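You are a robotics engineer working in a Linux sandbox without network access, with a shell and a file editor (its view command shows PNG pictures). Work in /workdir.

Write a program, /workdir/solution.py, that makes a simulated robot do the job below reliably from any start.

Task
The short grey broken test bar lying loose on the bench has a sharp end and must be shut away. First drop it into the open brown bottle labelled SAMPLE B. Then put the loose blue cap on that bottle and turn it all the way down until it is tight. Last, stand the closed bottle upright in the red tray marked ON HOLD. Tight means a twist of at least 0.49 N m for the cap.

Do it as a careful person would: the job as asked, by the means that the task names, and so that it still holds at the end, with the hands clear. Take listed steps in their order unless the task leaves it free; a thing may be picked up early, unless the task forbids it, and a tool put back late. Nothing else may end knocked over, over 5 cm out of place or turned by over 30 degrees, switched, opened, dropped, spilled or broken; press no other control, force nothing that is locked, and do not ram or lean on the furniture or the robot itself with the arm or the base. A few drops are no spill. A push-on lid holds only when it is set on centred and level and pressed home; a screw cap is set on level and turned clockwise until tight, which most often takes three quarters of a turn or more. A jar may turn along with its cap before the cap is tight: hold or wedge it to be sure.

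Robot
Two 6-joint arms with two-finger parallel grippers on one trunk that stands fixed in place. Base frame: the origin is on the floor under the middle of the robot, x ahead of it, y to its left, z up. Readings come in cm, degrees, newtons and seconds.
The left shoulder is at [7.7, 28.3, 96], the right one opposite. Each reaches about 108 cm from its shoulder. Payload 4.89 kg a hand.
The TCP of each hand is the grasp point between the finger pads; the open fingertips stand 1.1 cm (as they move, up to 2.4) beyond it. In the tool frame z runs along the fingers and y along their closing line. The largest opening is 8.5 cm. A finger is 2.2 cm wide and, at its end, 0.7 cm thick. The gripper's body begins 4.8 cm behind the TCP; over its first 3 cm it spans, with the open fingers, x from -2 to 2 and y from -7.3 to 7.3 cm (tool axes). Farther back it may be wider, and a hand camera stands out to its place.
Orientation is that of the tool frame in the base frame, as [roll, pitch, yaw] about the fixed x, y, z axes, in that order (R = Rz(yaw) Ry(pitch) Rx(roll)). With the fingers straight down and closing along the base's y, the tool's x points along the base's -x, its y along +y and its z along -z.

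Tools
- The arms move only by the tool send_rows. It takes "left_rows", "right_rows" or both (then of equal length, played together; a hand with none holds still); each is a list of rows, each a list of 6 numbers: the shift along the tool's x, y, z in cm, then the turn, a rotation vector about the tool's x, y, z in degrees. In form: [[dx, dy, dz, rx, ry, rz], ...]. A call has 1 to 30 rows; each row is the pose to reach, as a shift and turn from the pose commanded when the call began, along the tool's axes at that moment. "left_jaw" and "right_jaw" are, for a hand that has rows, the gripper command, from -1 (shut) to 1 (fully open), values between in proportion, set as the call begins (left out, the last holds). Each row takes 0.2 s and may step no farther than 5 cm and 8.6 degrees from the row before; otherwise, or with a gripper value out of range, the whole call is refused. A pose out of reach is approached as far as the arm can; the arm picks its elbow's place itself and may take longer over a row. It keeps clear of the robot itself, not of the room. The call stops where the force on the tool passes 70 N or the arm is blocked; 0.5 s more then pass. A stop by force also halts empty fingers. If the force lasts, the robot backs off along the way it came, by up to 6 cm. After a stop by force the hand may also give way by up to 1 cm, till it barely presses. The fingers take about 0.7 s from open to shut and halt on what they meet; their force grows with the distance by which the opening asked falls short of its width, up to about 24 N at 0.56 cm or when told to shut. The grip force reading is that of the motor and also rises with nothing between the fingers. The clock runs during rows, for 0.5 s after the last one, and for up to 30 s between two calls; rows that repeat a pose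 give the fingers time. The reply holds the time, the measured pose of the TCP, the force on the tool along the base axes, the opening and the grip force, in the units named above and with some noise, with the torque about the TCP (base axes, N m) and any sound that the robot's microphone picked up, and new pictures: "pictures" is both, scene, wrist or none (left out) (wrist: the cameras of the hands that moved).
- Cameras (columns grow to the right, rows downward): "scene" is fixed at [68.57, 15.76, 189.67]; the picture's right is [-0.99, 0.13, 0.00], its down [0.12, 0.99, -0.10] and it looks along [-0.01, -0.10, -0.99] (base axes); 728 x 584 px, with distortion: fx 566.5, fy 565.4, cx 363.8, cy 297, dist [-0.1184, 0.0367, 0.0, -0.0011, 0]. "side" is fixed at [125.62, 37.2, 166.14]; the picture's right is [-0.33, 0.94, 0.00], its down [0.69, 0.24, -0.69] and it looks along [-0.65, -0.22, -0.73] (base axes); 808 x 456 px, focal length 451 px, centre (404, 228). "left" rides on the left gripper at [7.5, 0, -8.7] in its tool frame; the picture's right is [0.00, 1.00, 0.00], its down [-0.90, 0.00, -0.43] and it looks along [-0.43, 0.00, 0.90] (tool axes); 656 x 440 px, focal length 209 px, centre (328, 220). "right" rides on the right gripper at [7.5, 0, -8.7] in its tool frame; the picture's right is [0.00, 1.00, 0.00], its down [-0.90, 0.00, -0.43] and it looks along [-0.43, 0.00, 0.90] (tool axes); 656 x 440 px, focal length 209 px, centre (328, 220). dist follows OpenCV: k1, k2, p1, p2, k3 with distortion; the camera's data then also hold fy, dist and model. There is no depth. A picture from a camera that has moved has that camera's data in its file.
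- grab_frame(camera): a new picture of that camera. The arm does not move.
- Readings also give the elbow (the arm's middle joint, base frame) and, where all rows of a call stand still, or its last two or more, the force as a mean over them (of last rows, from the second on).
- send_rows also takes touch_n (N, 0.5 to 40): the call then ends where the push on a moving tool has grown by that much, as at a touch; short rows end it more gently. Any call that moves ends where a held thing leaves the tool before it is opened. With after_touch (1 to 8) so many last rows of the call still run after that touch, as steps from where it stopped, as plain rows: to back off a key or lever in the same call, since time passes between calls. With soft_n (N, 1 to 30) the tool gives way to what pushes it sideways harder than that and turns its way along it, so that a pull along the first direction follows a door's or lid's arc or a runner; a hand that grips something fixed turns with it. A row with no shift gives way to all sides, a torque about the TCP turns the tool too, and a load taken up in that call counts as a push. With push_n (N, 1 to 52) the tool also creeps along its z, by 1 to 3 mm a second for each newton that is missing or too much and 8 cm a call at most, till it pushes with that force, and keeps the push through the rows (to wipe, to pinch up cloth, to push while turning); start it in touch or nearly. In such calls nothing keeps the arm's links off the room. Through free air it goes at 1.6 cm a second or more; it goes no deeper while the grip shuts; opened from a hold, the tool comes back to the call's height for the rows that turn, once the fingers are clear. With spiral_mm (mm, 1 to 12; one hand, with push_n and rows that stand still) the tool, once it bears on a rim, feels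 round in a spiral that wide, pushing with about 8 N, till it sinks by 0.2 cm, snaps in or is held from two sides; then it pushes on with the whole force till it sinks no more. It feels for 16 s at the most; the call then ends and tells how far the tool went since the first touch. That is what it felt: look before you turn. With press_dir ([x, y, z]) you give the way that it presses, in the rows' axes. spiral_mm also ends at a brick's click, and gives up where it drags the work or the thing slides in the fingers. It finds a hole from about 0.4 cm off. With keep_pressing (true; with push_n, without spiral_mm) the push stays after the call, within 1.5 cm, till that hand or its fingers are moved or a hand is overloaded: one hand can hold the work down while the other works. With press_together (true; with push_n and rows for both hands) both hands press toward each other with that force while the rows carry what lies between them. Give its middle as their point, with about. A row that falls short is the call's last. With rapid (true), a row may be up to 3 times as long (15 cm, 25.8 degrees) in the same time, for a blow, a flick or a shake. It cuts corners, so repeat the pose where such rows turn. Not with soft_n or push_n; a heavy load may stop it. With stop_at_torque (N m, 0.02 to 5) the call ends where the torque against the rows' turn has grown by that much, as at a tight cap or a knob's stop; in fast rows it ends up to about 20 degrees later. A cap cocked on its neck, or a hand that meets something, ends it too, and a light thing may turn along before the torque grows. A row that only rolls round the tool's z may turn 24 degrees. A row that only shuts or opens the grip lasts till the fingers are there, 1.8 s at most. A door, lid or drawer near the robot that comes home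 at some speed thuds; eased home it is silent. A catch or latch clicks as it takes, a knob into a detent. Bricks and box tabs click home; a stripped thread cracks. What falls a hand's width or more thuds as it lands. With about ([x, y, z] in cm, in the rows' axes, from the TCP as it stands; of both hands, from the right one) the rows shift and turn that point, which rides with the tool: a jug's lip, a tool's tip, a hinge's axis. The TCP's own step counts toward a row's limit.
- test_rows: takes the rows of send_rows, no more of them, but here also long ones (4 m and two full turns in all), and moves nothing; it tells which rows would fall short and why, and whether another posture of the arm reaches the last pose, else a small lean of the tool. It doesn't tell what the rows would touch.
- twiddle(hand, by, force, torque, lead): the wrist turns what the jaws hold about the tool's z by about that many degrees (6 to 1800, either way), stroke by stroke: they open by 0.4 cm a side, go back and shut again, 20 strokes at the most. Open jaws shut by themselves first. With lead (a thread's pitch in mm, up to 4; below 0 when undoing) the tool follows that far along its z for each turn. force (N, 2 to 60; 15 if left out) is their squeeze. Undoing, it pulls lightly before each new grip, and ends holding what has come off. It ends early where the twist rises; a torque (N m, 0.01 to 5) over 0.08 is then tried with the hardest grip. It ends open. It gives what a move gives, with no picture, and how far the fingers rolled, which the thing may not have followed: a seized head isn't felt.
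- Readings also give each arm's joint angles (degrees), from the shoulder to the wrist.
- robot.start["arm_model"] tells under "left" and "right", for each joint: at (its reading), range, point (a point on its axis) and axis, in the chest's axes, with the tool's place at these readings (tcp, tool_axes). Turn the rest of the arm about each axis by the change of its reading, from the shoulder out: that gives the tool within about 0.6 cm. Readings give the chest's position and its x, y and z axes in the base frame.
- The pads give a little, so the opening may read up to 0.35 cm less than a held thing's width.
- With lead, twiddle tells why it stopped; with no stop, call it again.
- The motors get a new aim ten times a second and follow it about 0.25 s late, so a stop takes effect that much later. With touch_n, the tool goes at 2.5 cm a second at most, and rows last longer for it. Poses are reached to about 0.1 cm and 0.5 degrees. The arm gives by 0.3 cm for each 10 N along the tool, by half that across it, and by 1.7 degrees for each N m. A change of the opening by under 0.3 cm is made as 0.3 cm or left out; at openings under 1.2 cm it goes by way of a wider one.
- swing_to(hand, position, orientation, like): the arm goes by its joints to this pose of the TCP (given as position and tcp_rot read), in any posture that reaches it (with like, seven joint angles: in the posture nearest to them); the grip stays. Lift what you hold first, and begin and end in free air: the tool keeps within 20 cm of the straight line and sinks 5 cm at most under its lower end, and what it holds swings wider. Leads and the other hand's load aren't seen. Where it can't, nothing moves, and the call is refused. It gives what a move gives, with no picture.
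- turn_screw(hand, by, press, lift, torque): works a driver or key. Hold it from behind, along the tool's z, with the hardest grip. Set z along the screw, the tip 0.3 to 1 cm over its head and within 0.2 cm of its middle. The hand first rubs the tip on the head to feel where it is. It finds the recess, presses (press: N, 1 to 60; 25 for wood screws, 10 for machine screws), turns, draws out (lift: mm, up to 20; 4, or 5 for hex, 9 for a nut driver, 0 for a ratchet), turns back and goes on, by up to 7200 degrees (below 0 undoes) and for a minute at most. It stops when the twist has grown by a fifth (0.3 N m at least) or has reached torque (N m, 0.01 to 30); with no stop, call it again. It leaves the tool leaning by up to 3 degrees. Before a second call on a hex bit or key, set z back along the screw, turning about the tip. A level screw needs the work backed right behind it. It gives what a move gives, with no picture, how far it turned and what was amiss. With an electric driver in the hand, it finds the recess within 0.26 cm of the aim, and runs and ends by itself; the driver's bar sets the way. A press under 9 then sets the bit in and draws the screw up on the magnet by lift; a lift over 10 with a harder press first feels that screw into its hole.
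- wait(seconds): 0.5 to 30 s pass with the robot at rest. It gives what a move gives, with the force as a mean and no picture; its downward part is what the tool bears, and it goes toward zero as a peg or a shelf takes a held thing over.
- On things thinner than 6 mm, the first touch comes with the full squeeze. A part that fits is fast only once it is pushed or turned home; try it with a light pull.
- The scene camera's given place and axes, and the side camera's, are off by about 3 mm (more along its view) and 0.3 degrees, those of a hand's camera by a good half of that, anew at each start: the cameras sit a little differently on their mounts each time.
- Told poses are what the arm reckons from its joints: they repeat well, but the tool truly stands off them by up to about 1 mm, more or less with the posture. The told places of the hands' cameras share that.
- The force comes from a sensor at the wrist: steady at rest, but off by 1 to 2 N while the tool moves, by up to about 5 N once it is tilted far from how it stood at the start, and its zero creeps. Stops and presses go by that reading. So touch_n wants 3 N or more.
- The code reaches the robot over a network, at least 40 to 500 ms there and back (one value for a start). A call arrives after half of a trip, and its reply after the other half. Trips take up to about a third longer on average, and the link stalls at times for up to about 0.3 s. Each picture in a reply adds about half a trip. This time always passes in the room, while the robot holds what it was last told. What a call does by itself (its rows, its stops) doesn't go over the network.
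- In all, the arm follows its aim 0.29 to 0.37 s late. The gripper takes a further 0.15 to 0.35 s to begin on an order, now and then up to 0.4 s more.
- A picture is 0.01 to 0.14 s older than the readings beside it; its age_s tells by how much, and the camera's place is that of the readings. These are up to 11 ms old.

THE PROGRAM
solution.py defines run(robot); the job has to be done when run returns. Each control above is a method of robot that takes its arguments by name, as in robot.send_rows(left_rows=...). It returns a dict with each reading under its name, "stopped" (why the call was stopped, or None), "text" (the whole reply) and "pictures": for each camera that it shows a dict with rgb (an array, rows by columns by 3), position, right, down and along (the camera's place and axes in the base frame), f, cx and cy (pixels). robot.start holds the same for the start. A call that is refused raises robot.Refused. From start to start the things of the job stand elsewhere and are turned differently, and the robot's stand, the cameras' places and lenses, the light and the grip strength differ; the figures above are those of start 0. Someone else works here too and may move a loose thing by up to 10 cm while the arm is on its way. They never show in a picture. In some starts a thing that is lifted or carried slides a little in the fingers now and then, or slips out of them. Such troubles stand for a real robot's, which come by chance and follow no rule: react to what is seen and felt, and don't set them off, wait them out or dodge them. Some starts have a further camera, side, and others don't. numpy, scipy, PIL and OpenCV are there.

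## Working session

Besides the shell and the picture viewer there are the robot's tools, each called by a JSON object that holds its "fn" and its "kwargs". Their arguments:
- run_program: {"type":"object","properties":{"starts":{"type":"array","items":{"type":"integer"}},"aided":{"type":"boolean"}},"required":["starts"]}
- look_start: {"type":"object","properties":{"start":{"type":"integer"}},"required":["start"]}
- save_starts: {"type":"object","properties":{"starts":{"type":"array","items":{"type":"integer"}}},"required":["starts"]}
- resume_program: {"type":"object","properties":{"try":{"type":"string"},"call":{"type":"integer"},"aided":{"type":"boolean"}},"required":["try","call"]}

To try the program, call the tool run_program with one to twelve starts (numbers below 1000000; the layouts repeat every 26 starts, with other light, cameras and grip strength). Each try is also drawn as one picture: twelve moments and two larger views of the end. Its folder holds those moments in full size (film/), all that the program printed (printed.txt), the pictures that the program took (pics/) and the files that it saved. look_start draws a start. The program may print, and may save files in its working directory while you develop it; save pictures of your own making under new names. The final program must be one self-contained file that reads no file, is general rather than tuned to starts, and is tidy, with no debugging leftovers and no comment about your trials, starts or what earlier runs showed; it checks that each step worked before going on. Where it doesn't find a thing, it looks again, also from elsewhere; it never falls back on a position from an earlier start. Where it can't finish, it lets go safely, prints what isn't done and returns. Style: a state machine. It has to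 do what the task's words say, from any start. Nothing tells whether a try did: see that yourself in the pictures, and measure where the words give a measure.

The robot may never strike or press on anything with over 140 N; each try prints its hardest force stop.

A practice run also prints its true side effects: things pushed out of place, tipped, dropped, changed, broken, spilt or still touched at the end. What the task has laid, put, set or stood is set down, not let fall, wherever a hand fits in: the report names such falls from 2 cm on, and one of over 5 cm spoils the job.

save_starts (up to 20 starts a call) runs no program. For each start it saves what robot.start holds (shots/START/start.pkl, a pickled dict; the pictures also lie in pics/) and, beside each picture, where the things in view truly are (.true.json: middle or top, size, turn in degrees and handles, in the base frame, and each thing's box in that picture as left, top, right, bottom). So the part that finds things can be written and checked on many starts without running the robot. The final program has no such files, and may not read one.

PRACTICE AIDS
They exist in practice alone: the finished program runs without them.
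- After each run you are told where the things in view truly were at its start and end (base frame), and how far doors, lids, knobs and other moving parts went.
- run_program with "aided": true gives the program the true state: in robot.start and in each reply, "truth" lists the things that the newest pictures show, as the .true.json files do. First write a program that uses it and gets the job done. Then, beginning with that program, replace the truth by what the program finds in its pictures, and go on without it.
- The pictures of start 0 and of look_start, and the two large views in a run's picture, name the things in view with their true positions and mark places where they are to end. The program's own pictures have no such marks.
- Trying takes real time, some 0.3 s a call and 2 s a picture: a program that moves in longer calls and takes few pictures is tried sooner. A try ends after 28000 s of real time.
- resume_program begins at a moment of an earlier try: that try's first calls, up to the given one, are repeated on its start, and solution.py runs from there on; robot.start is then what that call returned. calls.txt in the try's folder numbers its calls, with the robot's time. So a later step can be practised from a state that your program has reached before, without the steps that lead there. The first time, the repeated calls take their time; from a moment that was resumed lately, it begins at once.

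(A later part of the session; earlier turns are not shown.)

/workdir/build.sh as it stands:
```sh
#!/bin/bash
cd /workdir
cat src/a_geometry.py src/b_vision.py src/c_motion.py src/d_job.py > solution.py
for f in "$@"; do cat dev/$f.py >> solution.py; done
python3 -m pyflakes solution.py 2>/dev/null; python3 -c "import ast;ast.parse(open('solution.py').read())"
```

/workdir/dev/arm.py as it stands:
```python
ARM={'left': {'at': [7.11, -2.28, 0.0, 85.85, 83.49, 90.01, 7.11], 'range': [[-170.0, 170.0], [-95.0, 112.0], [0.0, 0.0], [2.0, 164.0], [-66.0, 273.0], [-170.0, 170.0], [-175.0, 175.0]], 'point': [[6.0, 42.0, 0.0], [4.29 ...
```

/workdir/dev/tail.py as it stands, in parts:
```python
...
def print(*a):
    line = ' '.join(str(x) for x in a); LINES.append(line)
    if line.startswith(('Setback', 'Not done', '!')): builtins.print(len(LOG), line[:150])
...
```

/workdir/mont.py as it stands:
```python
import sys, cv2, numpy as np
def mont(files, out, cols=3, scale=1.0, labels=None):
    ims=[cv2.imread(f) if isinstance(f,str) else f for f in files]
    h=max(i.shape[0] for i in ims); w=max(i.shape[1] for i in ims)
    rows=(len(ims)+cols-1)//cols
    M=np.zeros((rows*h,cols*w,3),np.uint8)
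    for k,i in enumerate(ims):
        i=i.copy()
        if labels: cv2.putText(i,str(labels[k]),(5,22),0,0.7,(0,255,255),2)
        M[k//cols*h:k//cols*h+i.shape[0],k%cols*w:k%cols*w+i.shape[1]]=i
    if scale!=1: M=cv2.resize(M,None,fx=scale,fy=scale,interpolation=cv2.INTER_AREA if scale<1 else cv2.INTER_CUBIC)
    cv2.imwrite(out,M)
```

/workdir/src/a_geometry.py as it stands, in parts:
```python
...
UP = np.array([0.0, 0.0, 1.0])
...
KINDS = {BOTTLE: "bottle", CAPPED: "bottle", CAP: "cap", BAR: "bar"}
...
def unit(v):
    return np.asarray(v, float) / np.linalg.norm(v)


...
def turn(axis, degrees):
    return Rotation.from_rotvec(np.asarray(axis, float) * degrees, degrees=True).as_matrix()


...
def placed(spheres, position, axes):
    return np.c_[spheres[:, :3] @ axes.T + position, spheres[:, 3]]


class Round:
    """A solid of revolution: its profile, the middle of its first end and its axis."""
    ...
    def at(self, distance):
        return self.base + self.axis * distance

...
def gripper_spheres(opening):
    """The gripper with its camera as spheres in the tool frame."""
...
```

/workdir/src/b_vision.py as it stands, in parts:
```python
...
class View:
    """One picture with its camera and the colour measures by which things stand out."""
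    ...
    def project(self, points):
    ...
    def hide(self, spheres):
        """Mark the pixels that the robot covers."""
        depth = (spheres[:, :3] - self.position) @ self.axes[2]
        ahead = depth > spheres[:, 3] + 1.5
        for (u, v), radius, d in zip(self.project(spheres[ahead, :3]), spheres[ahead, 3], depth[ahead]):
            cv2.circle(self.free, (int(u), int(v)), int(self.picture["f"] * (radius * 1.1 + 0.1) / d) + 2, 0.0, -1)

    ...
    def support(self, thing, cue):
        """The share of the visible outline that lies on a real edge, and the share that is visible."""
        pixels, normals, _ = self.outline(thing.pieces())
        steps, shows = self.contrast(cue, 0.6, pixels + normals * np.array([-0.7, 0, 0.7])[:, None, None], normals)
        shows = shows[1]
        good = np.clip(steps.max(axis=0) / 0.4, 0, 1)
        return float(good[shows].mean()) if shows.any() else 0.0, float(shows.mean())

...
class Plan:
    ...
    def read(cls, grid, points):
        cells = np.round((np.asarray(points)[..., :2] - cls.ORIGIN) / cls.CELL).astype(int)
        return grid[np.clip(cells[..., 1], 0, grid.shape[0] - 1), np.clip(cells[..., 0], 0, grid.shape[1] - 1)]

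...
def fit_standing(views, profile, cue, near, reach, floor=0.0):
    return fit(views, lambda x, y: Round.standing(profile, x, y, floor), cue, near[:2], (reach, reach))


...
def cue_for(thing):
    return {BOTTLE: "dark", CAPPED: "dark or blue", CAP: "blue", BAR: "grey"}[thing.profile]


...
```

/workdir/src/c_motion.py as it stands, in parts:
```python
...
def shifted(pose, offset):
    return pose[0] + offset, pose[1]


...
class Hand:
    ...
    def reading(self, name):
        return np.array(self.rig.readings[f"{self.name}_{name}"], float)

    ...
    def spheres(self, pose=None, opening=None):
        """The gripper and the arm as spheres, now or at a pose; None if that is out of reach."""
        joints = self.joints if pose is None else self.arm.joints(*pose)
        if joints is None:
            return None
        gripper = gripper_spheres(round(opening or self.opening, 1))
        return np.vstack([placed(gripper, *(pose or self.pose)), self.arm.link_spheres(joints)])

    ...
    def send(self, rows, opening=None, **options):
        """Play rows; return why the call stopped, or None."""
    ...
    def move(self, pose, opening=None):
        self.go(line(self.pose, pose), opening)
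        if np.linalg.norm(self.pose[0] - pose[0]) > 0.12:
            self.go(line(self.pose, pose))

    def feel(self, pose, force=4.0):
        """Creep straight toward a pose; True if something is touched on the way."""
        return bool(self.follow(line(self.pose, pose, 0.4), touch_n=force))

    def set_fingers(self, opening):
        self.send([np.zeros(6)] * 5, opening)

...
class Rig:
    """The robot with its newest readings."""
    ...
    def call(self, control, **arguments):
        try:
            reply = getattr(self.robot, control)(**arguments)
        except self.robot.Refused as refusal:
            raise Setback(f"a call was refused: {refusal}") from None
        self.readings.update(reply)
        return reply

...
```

View /workdir/runs/010_start1/film.png

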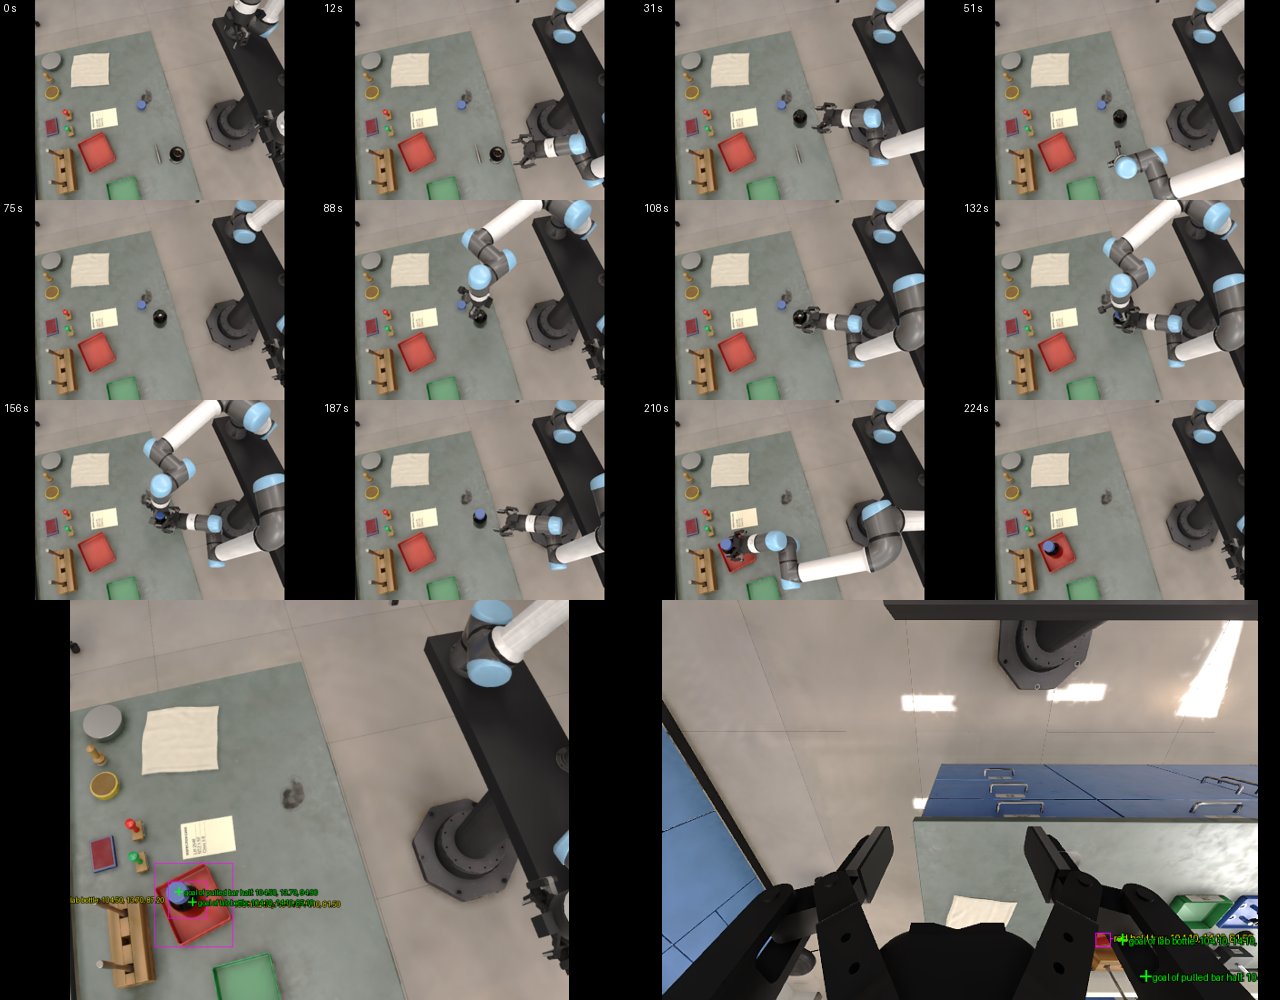

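```bash
cd /workdir && cat > dev/lib.py <<'E'
import sys; sys.path.insert(0,'/workdir')
import pickle, time, glob, os
exec(''.join(open(f'/workdir/src/{f}.py').read() for f in ('a_geometry','b_vision','c_motion','d_job')))
from mont import mont
np.set_printoptions(precision=2, suppress=True, linewidth=200)
NAMES = {'pulled bar half': 'bar', 'lab bottle': 'bottle', 'cap': 'cap', 'red hold tray': 'tray'}
def load(p): return pickle.load(open(p+'/log.pkl','rb'))
def pic(e):
    (k,v),=e['pictures'].items()
    return k,{**v,'rgb':cv2.imdecode(v['rgb'],1)}
def true(e): return {NAMES[t['name']]:t for t in e['truth'] or [] if t['name'] in NAMES}
def pose(e,h):
    r=e['readings']; return np.array(r[h+'_position']),Rotation.from_euler('xyz',r[h+'_tcp_rot'],degrees=True).as_matrix()
def view(e):
    k,p=pic(e)
    sp=[placed(gripper_spheres(round(float(e['readings'][h+'_gripper_width']),1)),*pose(e,h)) for h in ('left','right')]
    return View(p,np.vstack(sp))
def crop(v,P,r=60,z=3,gamma=0.6):
    u=v.project(np.array(P)); im=cv2.getRectSubPix(np.ascontiguousarray(v.picture['rgb'][...,::-1]),(2*r,2*r),(float(u[0]),float(u[1])))
    return cv2.resize((255*(im/255.)**gamma).astype(np.uint8),None,fx=z,fy=z,interpolation=cv2.INTER_CUBIC)
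E
python3 - <<'E'
from dev.lib import *
ims=[];lab=[]
for p in sorted(glob.glob('runs/010_*')+glob.glob('runs/009_*')):
    L=load(p)
    es=[e for e in L if e['pictures'] and 'inspect_bottle' in e['who']][:2]
    for e in es:
        v=view(e); b=Round(*e['things']['bottle']); ims.append(crop(v,b.at(12),45,2.4)); lab.append(p[9:])
    t=[e for e in L if 'tighten' in e['who'] and e['control']=='send_rows' and 'push_n' in e['args']]
    if t:
        h='left' if 'left_jaw' in [k for e in L if 'take_cap' in e['who'] for k in e['args']] else 'right'
        print(p,h,t[0]['readings'][h+'_gripper_force'],[round(e['readings'][h+'_moment'][2],2) for e in t[15:27]])
mont(ims[:24],'v/a.png',6,1,lab)
E
grep -h "load .* bar" runs/010_*/dev.txt runs/009_*/dev.txt | grep -v "tilt 90" | cut -c1-70 | uniq | head -40
```

```text
runs/009_start0 right 23.8 [0.01, 0.17, 0.5, 0.89]
runs/009_start3 left 37.7 [0.05, 0.17, 0.45, 0.72, 0.91]
runs/010_start1 right 23.7 [0.05, 0.23, 0.48, 0.71, 0.93]
runs/010_start10 right 36.5 [0.06, 0.16, 0.43, 0.71, 0.9]
runs/010_start11 right 36.1 [0.06, 0.17, 0.43, 0.68, 0.93]
runs/010_start12 right 37.1 [0.01, 0.1, -0.84, -0.9, -0.9, -0.86, -0.91, -0.9, -0.86, -0.75, -0.6, -0.26]
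runs/010_start13 right 28.3 [0.05, 0.15, -0.36, -0.62, -0.74, -0.68, -0.79, -0.86, -0.74, -0.79, -0.7, -0.68]
runs/010_start2 right 34.5 [0.01, 0.12, -0.43, -0.9, -0.87, -0.92, -0.88, -0.91, -0.91, -0.85, -0.81, -0.67]
runs/010_start5 right 22.6 [0.02, 0.15, 0.31, 0.65, 0.68, 0.86]
runs/010_start6 right 28.3 [0.02, 0.16, 0.38, 0.64, 0.92]
runs/010_start7 right 41.4 [0.04, 0.14, 0.29, 0.6, 0.91]
runs/010_start8 right 22.3 [0.07, 0.19, 0.47, 0.72, 0.75, 0.76]
runs/010_start9 right 24.6 [0.07, 0.17, 0.42, 0.7, 0.91]
   load 27 bar belief err [ 0.04 -0.01  0.13] tilt 180 seen-belief (ar
   load 14 bar belief err [-0.05 -0.02 -0.12] tilt 180 seen-belief (ar
   load 14 bar belief err [-0.04 -0.09  0.1 ] tilt 179 seen-belief (ar
   load 14 bar belief err [-0.24  0.05 -0.34] tilt 177 seen-belief (ar
   load 14 bar belief err [ 0.    0.06 -0.14] tilt 180 seen-belief (ar
   load 14 bar belief err [-0.17 -0.03  0.21] tilt 179 seen-belief (ar
   load 22 bar belief err [-0.16  0.02  0.21] tilt 179 seen-belief (ar
   load 30 bar belief err [-0.16  0.    0.23] tilt 179 seen-belief (ar
   load 14 bar belief err [-0.55  0.32  0.1 ] tilt 173 seen-belief (ar
   load 22 bar belief err [-0.57  0.28  0.06] tilt 173 seen-belief (ar
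   load 30 bar belief err [-0.6   0.26  0.09] tilt 173 seen-belief (ar
   load 38 bar belief err [-0.54  0.34  0.02] tilt 173 seen-belief (ar
   load 46 bar belief err [-0.55  0.27  0.06] tilt 173 seen-belief (ar
   load 54 bar belief err [-0.51  0.28  0.1 ] tilt 173 seen-belief (ar
   load 62 bar belief err [-0.55  0.35  0.08] tilt 173 seen-belief (ar
   load 70 bar belief err [-0.52  0.3   0.08] tilt 173 seen-belief (ar
   load 78 bar belief err [-0.58  0.28  0.11] tilt 173 seen-belief (ar
   load 86 bar belief err [-0.54  0.32  0.1 ] tilt 173 seen-belief (ar
   load 94 bar belief err [-0.52  0.3   0.  ] tilt 173 seen-belief (ar
   load 102 bar belief err [-0.54  0.3   0.3 ] tilt 174 seen-belief (a
   load 14 bar belief err [ 0.12 -0.12  0.13] tilt 180 seen-belief (ar
   load 14 bar belief err [ 0.08 -0.07  0.21] tilt 180 seen-belief (ar
   load 14 bar belief err [ 0.01  0.03 -0.04] tilt 179 seen-belief (ar
   load 22 bar belief err [0.05 0.01 0.16] tilt 180 seen-belief (array
   load 14 bar belief err [ 0.06  0.04 -0.02] tilt 180 seen-belief (ar
   load 14 bar belief err [-0.27  0.15 -0.06] tilt 176 seen-belief (argrep: runs/009_*/dev.txt: No such file or directory
```

View /workdir/v/a.png

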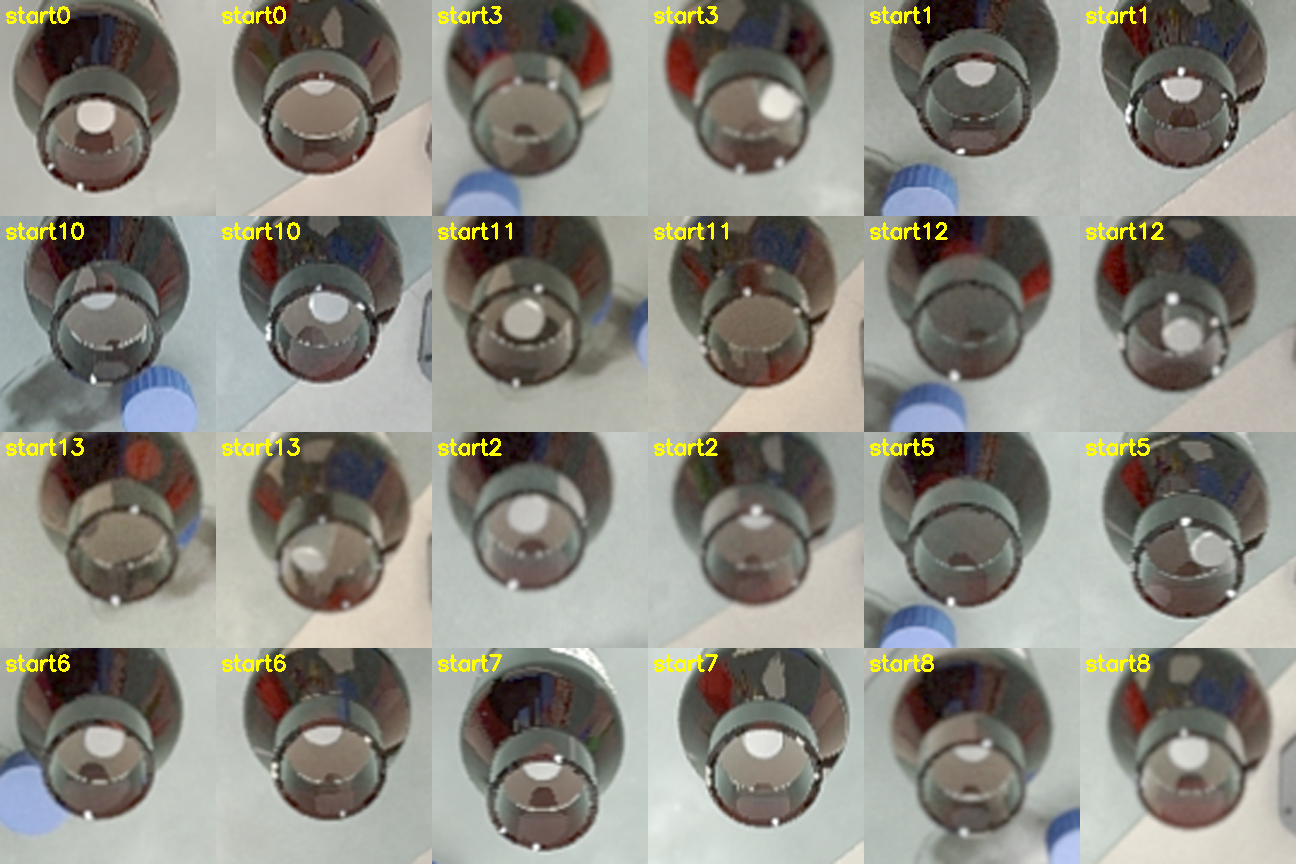

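```bash
cd /workdir && grep -h -B3 -A1 "lost what" runs/010_start{2,12,13,8}/dev.txt | cut -c1-200; grep -A32 "lost what" runs/010_start8/dev.txt | cut -c1-200; cat runs/010_start8/printed.txt | tail -20; cat > /tmp/bias.py <<'E'
from dev.lib import *
import dev.lib as M
rows=collections.defaultdict(list)
for p in sorted(glob.glob('runs/010_*')+glob.glob('runs/009_*')):
    if 'start4' in p: continue
    for e in load(p):
        if e['pictures'] and 'sight' in e['who'] and 'bottle' in true(e) and 'bottle' in e['things']:
            st=[w for w in e['who'] if w in('inspect_bottle','hold_bottle','drop_bar','take_bottle','rearrange')]
            t=true(e)['bottle']
            if not st or t['tilt']>3: continue
            k,_=pic(e); v=view(e); b=Round(*e['things']['bottle']); c=np.array(t['centre'])
            if k in e['loads']: v.hide(placed(Round(*e['loads'][k]).spheres(),*pose(e,k)))
            los=unit((c-v.position)*[1,1,0]); out=[]
            for dr in (0,-0.06,-0.12):
                prof=tuple((s,r+dr*(r>3)) for s,r in b.profile); KINDS[prof]='bottle'
                f=fit_standing([v],prof,cue_for(b),c+[.4,-.3,0],1.8)
                d=(f.base-c)*[1,1,0]; out+=[d@los,np.cross(los,d)[2],v.support(f,cue_for(b))[0]]
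            rows[st[0]].append(out)
for k,r in rows.items():
    r=np.array(r); print(k,len(r)); print(' mean',r.mean(0)); print(' std ',r.std(0)); print(' min ',r.min(0)); print(' max ',r.max(0))
E
PYTHONPATH=. python3 /tmp/bias.py
```

```text
   @ 100 186.3 ['stopped in row 4 (right hand): the torque grew by the amount asked; the commanded pose is now the measured one']
   @ 101 187.6 ['stopped in row 3 (right hand): the torque grew by the amount asked; the commanded pose is now the measured one']
   @ 102 188.8 ['stopped in row 3 (right hand): the torque grew by the amount asked; the commanded pose is now the measured one']
Setback: the right hand lost what it held.
RECOVER
--
   @ 106 202.8 ['stopped in row 3 (right hand): the torque grew by the amount asked; the commanded pose is now the measured one']
   @ 107 204.0 ['stopped in row 3 (right hand): the torque grew by the amount asked; the commanded pose is now the measured one']
   @ 108 205.4 ['stopped in row 4 (right hand): the torque grew by the amount asked; the commanded pose is now the measured one']
Setback: the right hand lost what it held.
RECOVER
--
   @ 86 175.2 ['stopped in row 3 (right hand): the torque grew by the amount asked; the commanded pose is now the measured one']
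   @ 87 176.5 ['stopped in row 4 (right hand): the torque grew by the amount asked; the commanded pose is now the measured one']
  turn 840.0 -0.36 [ 66.36 -10.62  93.72] [ 1.8 -2.9  1.4] 4.28
Setback: the right hand lost what it held.
RECOVER
--
   load 85 bottle belief err [0.58 0.35 0.3 ] tilt 0 seen-belief (array([ 0.01, -0.07, -0.18]), 1.8)
STORE_BOTTLE
   @ 87 177.1 ['stopped in row 9 (right hand): the held thing left the tool; the commanded pose is now the measured one']
Setback: the right hand lost what it held.
RECOVER
Setback: the right hand lost what it held.
RECOVER
SURVEY
   t 182.8 n 89 {'bottle': ([81.6, 6.8, 83.5], [0.6, 0.8, 0.0])} tray [92.99  7.  ]
CHOOSE
   plan [('left', 62, 5.2, -25), [70.0, 0.0, 87.1]]
REARRANGE
   sight FAILED 91 left bottle old err [ 0.14  0.7  -0.9 ]
Setback: the bottle is not where it was.
RECOVER
SURVEY
   t 193.8 n 93 {'bottle': ([81.6, 6.8, 83.5], [0.6, 0.8, 0.0])} tray [93.    6.99]
CHOOSE
   plan [('left', 62, 5.2, -25), [70.0, 0.0, 87.1]]
REARRANGE
   sight 95 left bottle err [ 0.26  0.16 -0.9 ] was [ 0.14  0.7  -0.9 ]
   load 99 bottle belief err [ 0.27  0.26 -0.8 ] tilt 81 seen-belief (array([ 0.37,  0.11, -0.32]), -15.4)
SURVEY
   t 226.1 n 107 {'bottle': ([69.8, 0.1, 87.1], [0.0, 0.0, 1.0])} tray [93.05  7.01]
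CHOOSE
   plan [('left', 55, 7.0, -33), [93.1, 7.0, 87.4]]
TAKE_BOTTLE
   sight 109 left bottle err [0.11 0.06 0.3 ] was [-0.25  0.19  0.3 ]
   load 113 bottle belief err [0.07 0.05 0.3 ] tilt 0 seen-belief (array([ 0.  , -0.11,  0.12]), 0.4)
STORE_BOTTLE
SURVEY
   t 256.4 n 122 {'bottle': ([92.6, 7.1, 87.1], [0.0, 0.0, 1.0])} tray [93.06  7.01]
CHOOSE
The bar is shut in the bottle, the cap is tight and the bottle stands in the red tray.
   plan ('left', 55, 7.0, -33)
87 Setback: the right hand lost what it held.
91 Setback: the bottle is not where it was.Traceback (most recent call last):
  File "/tmp/bias.py", line 1, in <module>
    from dev.lib import *
  File "/workdir/dev/lib.py", line 3, in <module>
    exec(''.join(open(f'/workdir/src/{f}.py').read() for f in ('a_geometry','b_vision','c_motion','d_job')))
    ~~~~^^^^^^^^^^^^^^^^^^^^^^^^^^^^^^^^^^^^^^^^^^^^^^^^^^^^^^^^^^^^^^^^^^^^^^^^^^^^^^^^^^^^^^^^^^^^^^^^^^^^
  File "<string>", line 12, in <module>
ModuleNotFoundError: No module named 'cv2'
```

```bash
cd /workdir && python3 - < /tmp/bias.py; python3 - <<'E'
from dev.lib import *
L=load('runs/010_start13')
for e in L[66:90]:
    r=e['readings']
    if 'tighten' in e['who']: print(e['n'],r['right_position'],r['right_gripper_width'],r['right_moment'],r['right_contact_force'],r['left_gripper_width'],r['left_moment'],r['left_contact_force'])
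E
```

```text
drop_bar 32
 mean [ 0.47 -0.1   0.84  0.26 -0.08  0.86  0.06 -0.09  0.87]
 std  [0.57 0.23 0.11 0.49 0.21 0.11 0.49 0.22 0.12]
 min  [-0.53 -0.66  0.59 -0.56 -0.63  0.62 -0.65 -0.66  0.6 ]
 max  [1.76 0.27 0.98 1.42 0.29 1.   1.34 0.27 1.  ]
inspect_bottle 34
 mean [-0.05 -0.01  0.91 -0.07 -0.01  0.92 -0.09 -0.01  0.92]
 std  [0.14 0.14 0.06 0.14 0.15 0.06 0.15 0.15 0.07]
 min  [-0.32 -0.28  0.75 -0.37 -0.31  0.76 -0.39 -0.32  0.76]
 max  [0.3  0.32 1.   0.28 0.31 1.   0.25 0.32 1.  ]
hold_bottle 17
 mean [0.63 0.01 0.94 0.51 0.01 0.95 0.41 0.   0.96]
 std  [0.29 0.16 0.05 0.29 0.16 0.05 0.28 0.16 0.05]
 min  [ 0.12 -0.25  0.82  0.01 -0.29  0.84 -0.05 -0.3   0.83]
 max  [1.07 0.28 0.99 0.92 0.26 1.   0.83 0.24 1.  ]
take_bottle 11
 mean [0.37 0.03 0.93 0.29 0.03 0.94 0.19 0.03 0.95]
 std  [0.22 0.12 0.04 0.23 0.12 0.03 0.21 0.11 0.03]
 min  [ 0.05 -0.12  0.87 -0.02 -0.12  0.89 -0.08 -0.11  0.89]
 max  [0.87 0.24 0.97 0.81 0.25 0.98 0.7  0.25 1.  ]
rearrange 3
 mean [ 0.56 -0.03  0.9   0.47 -0.02  0.9   0.39 -0.03  0.91]
 std  [0.22 0.14 0.02 0.21 0.13 0.02 0.21 0.13 0.02]
 min  [ 0.4  -0.13  0.89  0.32 -0.12  0.89  0.22 -0.13  0.88]
 max  [0.87 0.17 0.92 0.78 0.16 0.92 0.68 0.16 0.93]
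66 [66.02, -10.31, 94.19] 4.68 [-0.29, 0.19, 0.05] [-1.2, 0.2, 6.7] 6.92 [0.43, -0.03, 0.08] [1.0, -2.3, 1.1]
67 [66.05, -10.29, 94.16] 4.68 [-0.11, 0.22, 0.05] [-0.3, 0.4, 7.0] 6.92 [0.3, -0.17, 0.14] [0.4, -2.5, 1.2]
68 [66.03, -10.31, 94.14] 4.68 [0.0, 0.27, 0.15] [0.4, 1.3, 8.6] 6.92 [0.32, -0.02, 0.04] [0.1, -3.2, 1.2]
69 [66.04, -10.27, 94.11] 4.68 [-0.14, -0.23, -0.36] [-0.7, 1.9, 0.3] 6.92 [0.3, 0.08, 0.48] [-0.5, -2.2, 1.0]
70 [66.05, -10.24, 94.03] 4.65 [-0.01, -0.19, -0.62] [-0.9, 1.0, -0.7] 6.92 [0.36, 0.14, 0.75] [0.4, -2.6, 0.8]
71 [66.06, -10.21, 94.01] 4.65 [0.03, 0.01, -0.74] [0.4, 1.1, 0.1] 6.89 [0.3, -0.02, 0.9] [-0.9, -3.4, 1.3]
72 [66.02, -10.16, 93.97] 4.65 [-0.03, -0.03, -0.68] [-1.2, 2.4, 0.3] 6.83 [0.33, 0.12, 0.81] [1.2, -3.0, 2.4]
73 [66.03, -10.2, 93.95] 4.65 [0.03, -0.01, -0.79] [-0.1, 0.4, 0.3] 6.75 [0.26, 0.2, 0.9] [-0.6, -1.8, 1.3]
74 [66.04, -10.2, 93.93] 4.65 [-0.07, -0.21, -0.86] [-0.8, 1.2, 0.3] 6.75 [0.33, 0.12, 0.88] [-0.6, -2.6, 1.6]
75 [66.02, -10.18, 93.92] 4.65 [0.06, -0.1, -0.74] [-1.2, 0.4, 0.9] 6.72 [0.27, 0.14, 0.86] [-0.4, -1.6, 1.6]
76 [66.02, -10.19, 93.9] 4.65 [-0.05, -0.19, -0.79] [-0.9, 1.0, 0.1] 6.75 [0.27, 0.08, 0.93] [-0.8, -2.1, 1.4]
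77 [66.03, -10.22, 93.91] 4.65 [-0.06, -0.08, -0.7] [0.9, 1.0, -0.3] 6.75 [0.27, 0.13, 0.77] [-1.1, -2.5, 1.3]
78 [66.02, -10.2, 93.9] 4.65 [0.08, -0.12, -0.68] [0.5, 0.3, 0.1] 6.75 [0.25, 0.13, 0.66] [-1.2, -1.2, 2.0]
79 [66.05, -10.22, 93.88] 4.68 [-0.08, -0.03, -0.53] [2.1, 1.8, -0.6] 6.75 [0.34, -0.06, 0.54] [-1.5, -1.9, 1.3]
80 [66.05, -10.24, 93.84] 4.68 [0.1, -0.15, -0.65] [-0.8, 0.2, -0.6] 6.75 [0.24, 0.09, 0.78] [-0.7, -1.1, 1.5]
81 [66.09, -10.28, 93.81] 4.68 [0.02, 0.05, -0.84] [1.8, 1.3, 0.2] 6.72 [0.32, 0.0, 0.91] [-1.8, -2.9, 1.1]
82 [66.14, -10.33, 93.8] 4.65 [-0.05, -0.07, -0.9] [1.5, 1.0, -0.1] 6.75 [0.44, 0.11, 0.87] [-1.7, -1.4, 1.4]
83 [66.19, -10.33, 93.73] 4.59 [0.18, 0.03, -0.9] [1.7, 0.4, -0.3] 6.72 [0.31, 0.0, 0.98] [-1.2, -1.8, 1.1]
84 [66.19, -10.32, 93.71] 4.56 [-0.01, -0.25, -0.8] [-0.5, 1.3, 0.0] 6.72 [0.32, 0.1, 0.83] [-0.9, -2.6, 1.4]
85 [66.28, -10.4, 93.71] 4.56 [0.1, -0.27, -0.85] [2.4, -1.4, 1.5] 6.72 [0.29, -0.08, 0.91] [-3.9, 0.3, 1.4]
86 [66.36, -10.62, 93.72] 4.28 [-0.05, -0.1, -0.33] [1.8, -2.9, 1.4] 6.72 [0.29, 0.03, 0.41] [-3.7, 1.6, 2.1]
87 [66.3, -10.93, 93.9] 3.47 [-0.46, 0.43, 0.38] [-1.5, -13.8, 12.3] 6.72 [0.22, 0.19, -0.11] [-2.0, 12.4, 4.7]
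```

```bash
cd /workdir && sed -n 54,64p runs/010_start1/calls.txt | cut -c1-160; python3 - <<'E'
from dev.lib import *
L=load('runs/010_start1')
for e in L[53:62]:
    r=e['readings']; print(e['n'],r['clock'],e['control'],e['who'][:4],r['right_position'],r['right_tcp_rot'], e['loads'].get('right',[0])[1:], true(e).get('cap'))
E
cat > dev/exp.py <<'E'
np.set_printoptions(precision=2, suppress=True, linewidth=200)
def run(robot):
    robot.start['arm_model']=ARM
    robot.start['pictures']={'scene':0}
    rig=Rig(robot); h=rig.right
    rig.call('wait',seconds=0.5)
    def tr(tag):
        rep=rig.call('grab_frame',camera='right')
        for t in rep['truth']:
            if t['name']=='cap': print(tag,t['centre'],'tilt',t['tilt'],'tcp',h.pose[0],round(h.opening,2),h.reading('contact_force'),h.reading('moment'))
    tr('start')
    p0,R0=h.pose; p0=np.array([69.76,6.40,p0[2]])
    for tilt in (6,12,20):
        R=R0@turn([0,1,0],tilt); c=p0+R0[:,2]*1.2
        P=(c-R[:,2]*1.2,R)
        h.move(P)
        t=h.feel(shifted(P,-UP*4.4),5.0); tr(f'tilt {tilt} touched {t}')
        rep=rig.call('send_rows',right_rows=[[0.]*6]*3,push_n=8,spiral_mm=8); print([l for l in rep['text'].split('\n') if l and not l.startswith(('left','right','chest','clock'))]); tr('spiral')
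        h.set_fingers(6.4); tr('open')
        h.move((np.r_[p0[:2],94.55],R0)); h.set_fingers(0); tr('regrip')
        for k in range(3):
            h.send([[0,0,0,0,0,6*j] for j in range(1,5)],push_n=8); print('   turn',h.pose[0],h.reading('moment'),h.opening)
        for k in range(3):
            h.send([[0,0,0,0,0,-6*j] for j in range(1,5)]); print('   back',h.pose[0],h.reading('moment'),h.opening)
        t=h.feel((p0,R0),6.0); tr(f'lifted {t}')
        if t: break
E
./build.sh arm exp
```

```text
54 123.5 s grab_frame
55 124.8 s send_rows
56 127.8 s send_rows
57 127.8 s grab_frame
58 129.1 s send_rows
59 131.5 s send_rows
60 132.6 s wait
61 134.1 s send_rows
62 135.7 s send_rows
63 137.2 s send_rows
64 138.7 s send_rows
53 123.3 grab_frame ['view', 'check_load', 'lift', 'take_cap'] [77.03, -4.91, 82.53] [179.7, 0.0, -6.6] (array([-0.01, -0.01,  2.53]), array([-0.  ,  0.01, -1.  ])) {'name': 'cap', 'centre': [77.0, -4.9, 81.3], 'size': [4.7, 4.7, 2.6], 'yaw': 90.0, 'tilt': 0, 'foot_top_z': [80.0, 82.6]}
54 124.8 send_rows ['send', 'follow', 'go', 'lift'] [77.03, -4.93, 83.47] [179.7, 0.0, -6.6] (array([-0.01, -0.01,  2.53]), array([-0.  ,  0.01, -1.  ])) {'name': 'cap', 'centre': [77.0, -4.9, 82.2], 'size': [4.7, 4.7, 2.6], 'yaw': 90.0, 'tilt': 0, 'foot_top_z': [80.9, 83.5]}
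55 127.8 send_rows ['send', 'follow', 'go', 'travel'] [69.73, 6.3, 98.14] [-180.0, -0.2, 3.7] (array([-0.01, -0.01,  2.53]), array([-0.  ,  0.01, -1.  ])) {'name': 'cap', 'centre': [69.7, 6.3, 96.9], 'size': [4.7, 4.7, 2.6], 'yaw': 101.0, 'tilt': 0, 'foot_top_z': [95.6, 98.2]}
56 127.8 grab_frame ['view', 'check_load', 'set_cap', 'run'] [69.73, 6.3, 98.14] [-180.0, -0.2, 3.7] (array([-0.01, -0.01,  2.53]), array([-0.  ,  0.01, -1.  ])) {'name': 'cap', 'centre': [69.7, 6.3, 96.9], 'size': [4.7, 4.7, 2.6], 'yaw': 101.0, 'tilt': 0, 'foot_top_z': [95.6, 98.2]}
57 129.1 send_rows ['send', 'follow', 'go', 'move'] [69.77, 6.4, 96.97] [179.5, 0.0, 3.7] (array([-0.01, -0.01,  2.53]), array([-0.  ,  0.01, -1.  ])) {'name': 'cap', 'centre': [69.7, 6.4, 95.8], 'size': [4.7, 4.7, 2.6], 'yaw': 101.0, 'tilt': 0, 'foot_top_z': [94.4, 97.1]}
58 131.5 send_rows ['send', 'follow', 'feel', 'set_cap'] [69.82, 6.39, 94.58] [179.6, 0.0, 3.7] (array([-0.01, -0.01,  2.53]), array([-0.  ,  0.01, -1.  ])) {'name': 'cap', 'centre': [69.8, 6.4, 93.3], 'size': [4.7, 4.7, 2.6], 'yaw': 101.0, 'tilt': 0, 'foot_top_z': [92.0, 94.7]}
59 132.6 wait ['tighten', 'run', 'run', '<module>'] [69.77, 6.44, 94.58] [179.6, -0.2, 3.7] [] {'name': 'cap', 'centre': [69.7, 6.4, 93.4], 'size': [4.7, 4.7, 2.6], 'yaw': 101.0, 'tilt': 0, 'foot_top_z': [92.0, 94.7]}
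60 134.1 send_rows ['send', 'tighten', 'run', 'run'] [69.78, 6.43, 94.55] [179.8, -0.3, -20.2] [] {'name': 'cap', 'centre': [69.7, 6.4, 93.3], 'size': [4.7, 4.7, 2.6], 'yaw': 77.0, 'tilt': 0, 'foot_top_z': [92.0, 94.6]}
61 135.7 send_rows ['send', 'tighten', 'run', 'run'] [69.78, 6.39, 94.53] [179.9, -0.2, -44.2] [] {'name': 'cap', 'centre': [69.8, 6.4, 93.3], 'size': [4.7, 4.7, 2.6], 'yaw': 53.0, 'tilt': 0, 'foot_top_z': [92.0, 94.6]}
```

{"fn": "resume_program", "kwargs": {"try": "010_start1", "call": 57, "aided": true}}

```text
start 1: the program ran to its end; ended at 170 s after 21 calls; force stops 0; side effects: lab bottle is still touched; lab bottle/cap is still touched; picture: runs/012_start1/film.png
truly, at the start (base frame, cm): pulled bar half middle [75.0, 22.0, 80.8], turned 90.0 degrees; lab bottle middle [66.7, 25.9, 86.8], turned 53.0 degrees; red hold tray middle [104.1, 14.1, 81.5], turned 105.0 degrees
truly, at the end (base frame, cm): pulled bar half middle [69.7, 6.5, 85.5], turned -14.0 degrees; lab bottle middle [69.8, 6.4, 86.8], turned 42.0 degrees; red hold tray middle [104.1, 14.1, 81.5], turned 105.0 degrees; cap middle [69.8, 6.4, 93.3], turned 101.0 degrees; inspection card middle [98.0, -3.0, 80.0], turned -94.0 degrees; fourth gauging bench top drawer middle [77.0, -23.0, 66.5], slid to 0.0 (shut 0.0, open 38.0); third gauging bench drawer middle [77.0, 39.0, 66.5], slid to 0.0 (shut 0.0, open 38.0); green accepted tray middle [95.0, 38.0, 81.5], turned -89.0 degrees
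truly, parts that move: third gauging bench drawer slides from 0 (shut) to 380 (open) mm: 0 at the start, 0 to 0 on the way, 0 at the end; fourth gauging bench top drawer slides from 0 (shut) to 380 (open) mm: 0 at the start, 0 to 0 on the way, 0 at the end; fourth gauging bench middle drawer slides from 0 (shut) to 380 (open) mm: 0 at the start, 0 to 0 on the way, 0 at the end
start [69.7, 6.3, 96.9] tilt 0 tcp [69.73  6.3  98.14] 4.67 [-0.3 -0.4 -0.4] [ 0.04 -0.04  0.03]
tilt 6 touched True [69.7, 6.4, 93.5] tilt 6 tcp [69.63  6.35 94.73] 4.67 [0.  1.2 0.5] [-0.11 -0.03  0.  ]
['the right tool went since the first touch: [0.02, -0.08, -0.03]']
spiral [69.8, 6.3, 93.5] tilt 5 tcp [69.64  6.28 94.73] 4.67 [0.  1.1 7.4] [-0.04  0.18  0.02]
open [69.8, 6.4, 93.3] tilt 0 tcp [69.63  6.31 94.73] 6.37 [ 0.   0.1 -0.2] [-0.02  0.01  0.02]
regrip [69.8, 6.4, 93.3] tilt 0 tcp [69.77  6.34 94.55] 4.64 [ 0.4 -0.2 -0.1] [-0.03  0.06 -0.01]
   turn [69.78  6.37 94.52] [-0.23  0.31  0.06] 4.64
   turn [69.77  6.37 94.5 ] [-0.44  0.32  0.04] 4.64
   turn [69.78  6.37 94.48] [-0.33  0.21  0.06] 4.64
   back [69.79  6.38 94.5 ] [-0.41  0.19 -0.05] 4.64
   back [69.79  6.4  94.52] [-0.13  0.14 -0.04] 4.64
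   back [69.78  6.38 94.54] [-0.16  0.11 -0.06] 4.64
lifted True [69.8, 6.4, 93.3] tilt 0 tcp [69.78  6.34 94.56] 4.64 [-0.3  0.2 -0.1] [-0.14  0.01  0.05]
```

```bash
cd /workdir && cat > dev/exp.py <<'E'
np.set_printoptions(precision=2, suppress=True, linewidth=200)
def run(robot):
    robot.start['arm_model']=ARM
    robot.start['pictures']={'scene':0}
    rig=Rig(robot); h=rig.right
    rig.call('wait',seconds=0.5)
    def tr(tag):
        rep=rig.call('wait',seconds=0.5)
        for t in rep['truth']:
            if t['name']=='cap': print(tag,t['centre'],'tilt',t['tilt'],'tcp',h.pose[0],round(h.opening,2),h.reading('contact_force'),h.reading('moment'))
    rig.call('grab_frame',camera='right')
    tr('start')
    p0,R0=h.pose; p0=np.array([69.76,6.40,p0[2]])
    for tilt,off in ((12,0),(20,0),(0,0.5),(0,1.0)):
        R=R0@turn([0,1,0],tilt); c=p0+R0[:,2]*1.2+R0[:,0]*off
        P=(c-R[:,2]*1.2,R)
        h.move(P)
        t=h.feel(shifted(P,-UP*4.4),5.0); tr(f'tilt {tilt} off {off} touched {t}')
        if off==0:
            rep=rig.call('send_rows',right_rows=[[0.]*6]*3,push_n=8,spiral_mm=8); print([l for l in rep['text'].split('\n') if l and not l.startswith(('left','right','chest','clock'))]); tr('spiral')
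        h.set_fingers(6.4); tr('open')
        h.move((np.r_[p0[:2],94.55],R0)); h.set_fingers(0); tr('regrip')
        t=h.feel((p0,R0),6.0); tr(f'lifted {t}')
        if t: break
E
./build.sh arm exp
```

```text
(no output)
```

{"fn": "resume_program", "kwargs": {"try": "010_start1", "call": 57, "aided": true}}

```text
start 1: the program ran to its end; ended at 164 s after 15 calls; force stops 0; side effects: lab bottle/cap on the floor; lab bottle is still touched; picture: runs/013_start1/film.png
truly, at the start (base frame, cm): pulled bar half middle [75.0, 22.0, 80.8], turned 90.0 degrees; lab bottle middle [66.7, 25.9, 86.8], turned 53.0 degrees; red hold tray middle [104.1, 14.1, 81.5], turned 105.0 degrees
truly, at the end (base frame, cm): pulled bar half middle [69.7, 6.5, 85.5], turned -14.0 degrees; lab bottle middle [69.8, 6.4, 86.8], turned 42.0 degrees; red hold tray middle [104.1, 14.1, 81.5], turned 105.0 degrees; inspection card middle [98.0, -3.0, 80.0], turned -94.0 degrees; third gauging bench drawer middle [77.0, 39.0, 66.5], slid to 0.0 (shut 0.0, open 38.0); green accepted tray middle [95.0, 38.0, 81.5], turned -89.0 degrees
truly, parts that move: third gauging bench drawer slides from 0 (shut) to 380 (open) mm: 0 at the start, 0 to 0 on the way, 0 at the end
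start [69.7, 6.3, 96.9] tilt 0 tcp [69.72  6.31 98.15] 4.67 [-0.1 -0.4 -0.4] [0.05 0.   0.01]
tilt 12 off 0 touched True [69.8, 6.4, 95.3] tilt 12 tcp [69.54  6.41 96.52] 4.67 [0.2 0.5 0.6] [-0.1   0.09  0.02]
['the right tool went since the first touch: [-0.66, -0.09, -0.03]']
spiral [69.0, 6.5, 94.8] tilt 12 tcp [68.79  6.46 96.02] 4.67 [ 1.  -0.6  3. ] [-0.18 -0.11  0.01]
```

```bash
cd /workdir && cat > dev/exp.py <<'E'
np.set_printoptions(precision=2, suppress=True, linewidth=200)
def run(robot):
    robot.start['arm_model']=ARM
    robot.start['pictures']={'scene':0}
    rig=Rig(robot); h=rig.right
    rig.call('wait',seconds=0.5)
    def tr(tag):
        rep=rig.call('wait',seconds=0.5)
        for t in rep['truth']:
            if t['name']=='cap': print(tag,t['centre'],'tilt',t['tilt'],'tcp',h.pose[0],round(h.opening,2),h.reading('contact_force'),h.reading('moment'))
    rig.call('grab_frame',camera='right')
    p0,R0=h.pose; p0=np.array([69.76,6.40,p0[2]])
    for tilt in (8,):
        R=R0@turn([0,1,0],tilt); c=p0+R0[:,2]*2.0
        P=(c-R[:,2]*2.0,R)
        h.move(P)
        t=h.feel(shifted(P,-UP*4.4),5.0); tr(f'tilt {tilt} touched {t}')
        rep=rig.call('send_rows',right_rows=[[0.]*6]*3,push_n=8,spiral_mm=8); print([l for l in rep['text'].split('\n') if l and not l.startswith(('left','right','chest','clock'))]); tr('spiral')
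        for k in range(12):
            ax=h.pose[1].T@-UP
            h.send([np.r_[0,0,0,ax*6*j] for j in range(1,5)],push_n=8,about=[0,0,2.0],press_dir=ax.tolist()); print('   turn',h.pose[0],h.reading('moment'),h.opening)
            if k%3==2: tr('..')
            if h.reading('moment')[2]>0.5: break
        h.set_fingers(6.4); tr('open')
        h.move((np.r_[p0[:2],94.4],R0@turn(UP,200))); h.set_fingers(0); tr('regrip')
        for k in range(4):
            h.send([[0,0,0,0,0,6*j] for j in range(1,5)],push_n=8); print('   turn',h.pose[0],h.reading('moment'),h.opening)
E
./build.sh arm exp
```

```text
(no output)
```

{"fn": "resume_program", "kwargs": {"try": "010_start1", "call": 57, "aided": true}}

```text
start 1: the program ran to its end; ended at 196 s after 33 calls; force stops 0; side effects: lab bottle is still touched; lab bottle/cap is still touched; picture: runs/014_start1/film.png
truly, at the start (base frame, cm): pulled bar half middle [75.0, 22.0, 80.8], turned 90.0 degrees; lab bottle middle [66.7, 25.9, 86.8], turned 53.0 degrees; red hold tray middle [104.1, 14.1, 81.5], turned 105.0 degrees
truly, at the end (base frame, cm): lab bottle middle [69.8, 6.5, 86.8], turned 44.0 degrees; red hold tray middle [104.1, 14.1, 81.5], turned 105.0 degrees; cap middle [69.8, 6.5, 93.2], turned 79.0 degrees; inspection card middle [98.0, -3.0, 80.0], turned -94.0 degrees; third gauging bench drawer middle [77.0, 39.0, 66.5], slid to 0.0 (shut 0.0, open 38.0); green accepted tray middle [95.0, 38.0, 81.5], turned -89.0 degrees
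truly, parts that move: third gauging bench drawer slides from 0 (shut) to 380 (open) mm: 0 at the start, 0 to 0 on the way, 0 at the end
tilt 8 touched True [69.7, 6.4, 93.6] tilt 8 tcp [69.52  6.42 94.79] 4.67 [0.9 0.8 0.3] [-0.11  0.08  0.01]
['the right tool went since the first touch: [-0.55, 0.09, 0.0]']
spiral [69.1, 6.5, 93.6] tilt 7 tcp [68.98  6.53 94.79] 4.64 [ 3.4 -4.1 10.1] [-0.07  0.06  0.02]
   turn [69.02  6.59 94.79] [-0.17  0.03  0.03] 4.64
   turn [69.05  6.71 94.8 ] [-0.04 -0.08  0.05] 4.64
   turn [69.18  6.8  94.79] [ 0.09 -0.06  0.05] 4.64
.. [69.3, 6.7, 93.6] tilt 7 tcp [69.19  6.8  94.79] 4.64 [ 2.  -3.8  8.9] [ 0.13 -0.05  0.04]
   turn [69.33  6.86 94.82] [ 0.04 -0.17  0.09] 4.64
   turn [69.4   6.81 94.86] [ 0.11 -0.2   0.15] 4.64
   turn [69.55  6.73 94.83] [-0.02 -0.21  0.08] 4.64
.. [69.4, 6.6, 93.6] tilt 5 tcp [69.55  6.73 94.83] 4.64 [ 4.2 -2.2  7.9] [-0.02 -0.15  0.05]
   turn [69.61  6.64 94.77] [-0.01 -0.24  0.05] 4.64
   turn [69.65  6.51 94.77] [-0.21 -0.25  0.04] 4.64
   turn [69.64  6.44 94.76] [-0.2  -0.09  0.03] 4.64
.. [69.4, 6.5, 93.6] tilt 3 tcp [69.64  6.44 94.76] 4.64 [ 5.8 -1.2  7.4] [-0.22 -0.1   0.02]
   turn [69.59  6.29 94.74] [-0.17 -0.08  0.03] 4.64
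   turn [69.45  6.28 94.72] [-0.29 -0.1   0.02] 4.64
   turn [69.32  6.28 94.74] [-0.24 -0.06  0.01] 4.64
.. [69.3, 6.5, 93.5] tilt 2 tcp [69.32  6.29 94.73] 4.64 [ 5.9 -2.   6.2] [-0.26 -0.05 -0.02]
open [69.6, 6.4, 93.4] tilt 1 tcp [69.51  6.23 94.62] 6.48 [ 0.3  0.6 -0.6] [-0.1   0.07  0.01]
regrip [69.7, 6.4, 93.4] tilt 1 tcp [69.8   6.39 94.46] 4.64 [-0.3 -1.2 -0.5] [-0.05 -0.07  0.01]
   turn [69.77  6.37 94.42] [-0.04  0.    0.06] 4.64
   turn [69.78  6.39 94.39] [-0.15  0.24  0.07] 4.64
   turn [69.76  6.35 94.36] [0.06 0.3  0.08] 4.64
   turn [69.79  6.4  94.33] [0.29 0.09 0.08] 4.64
```

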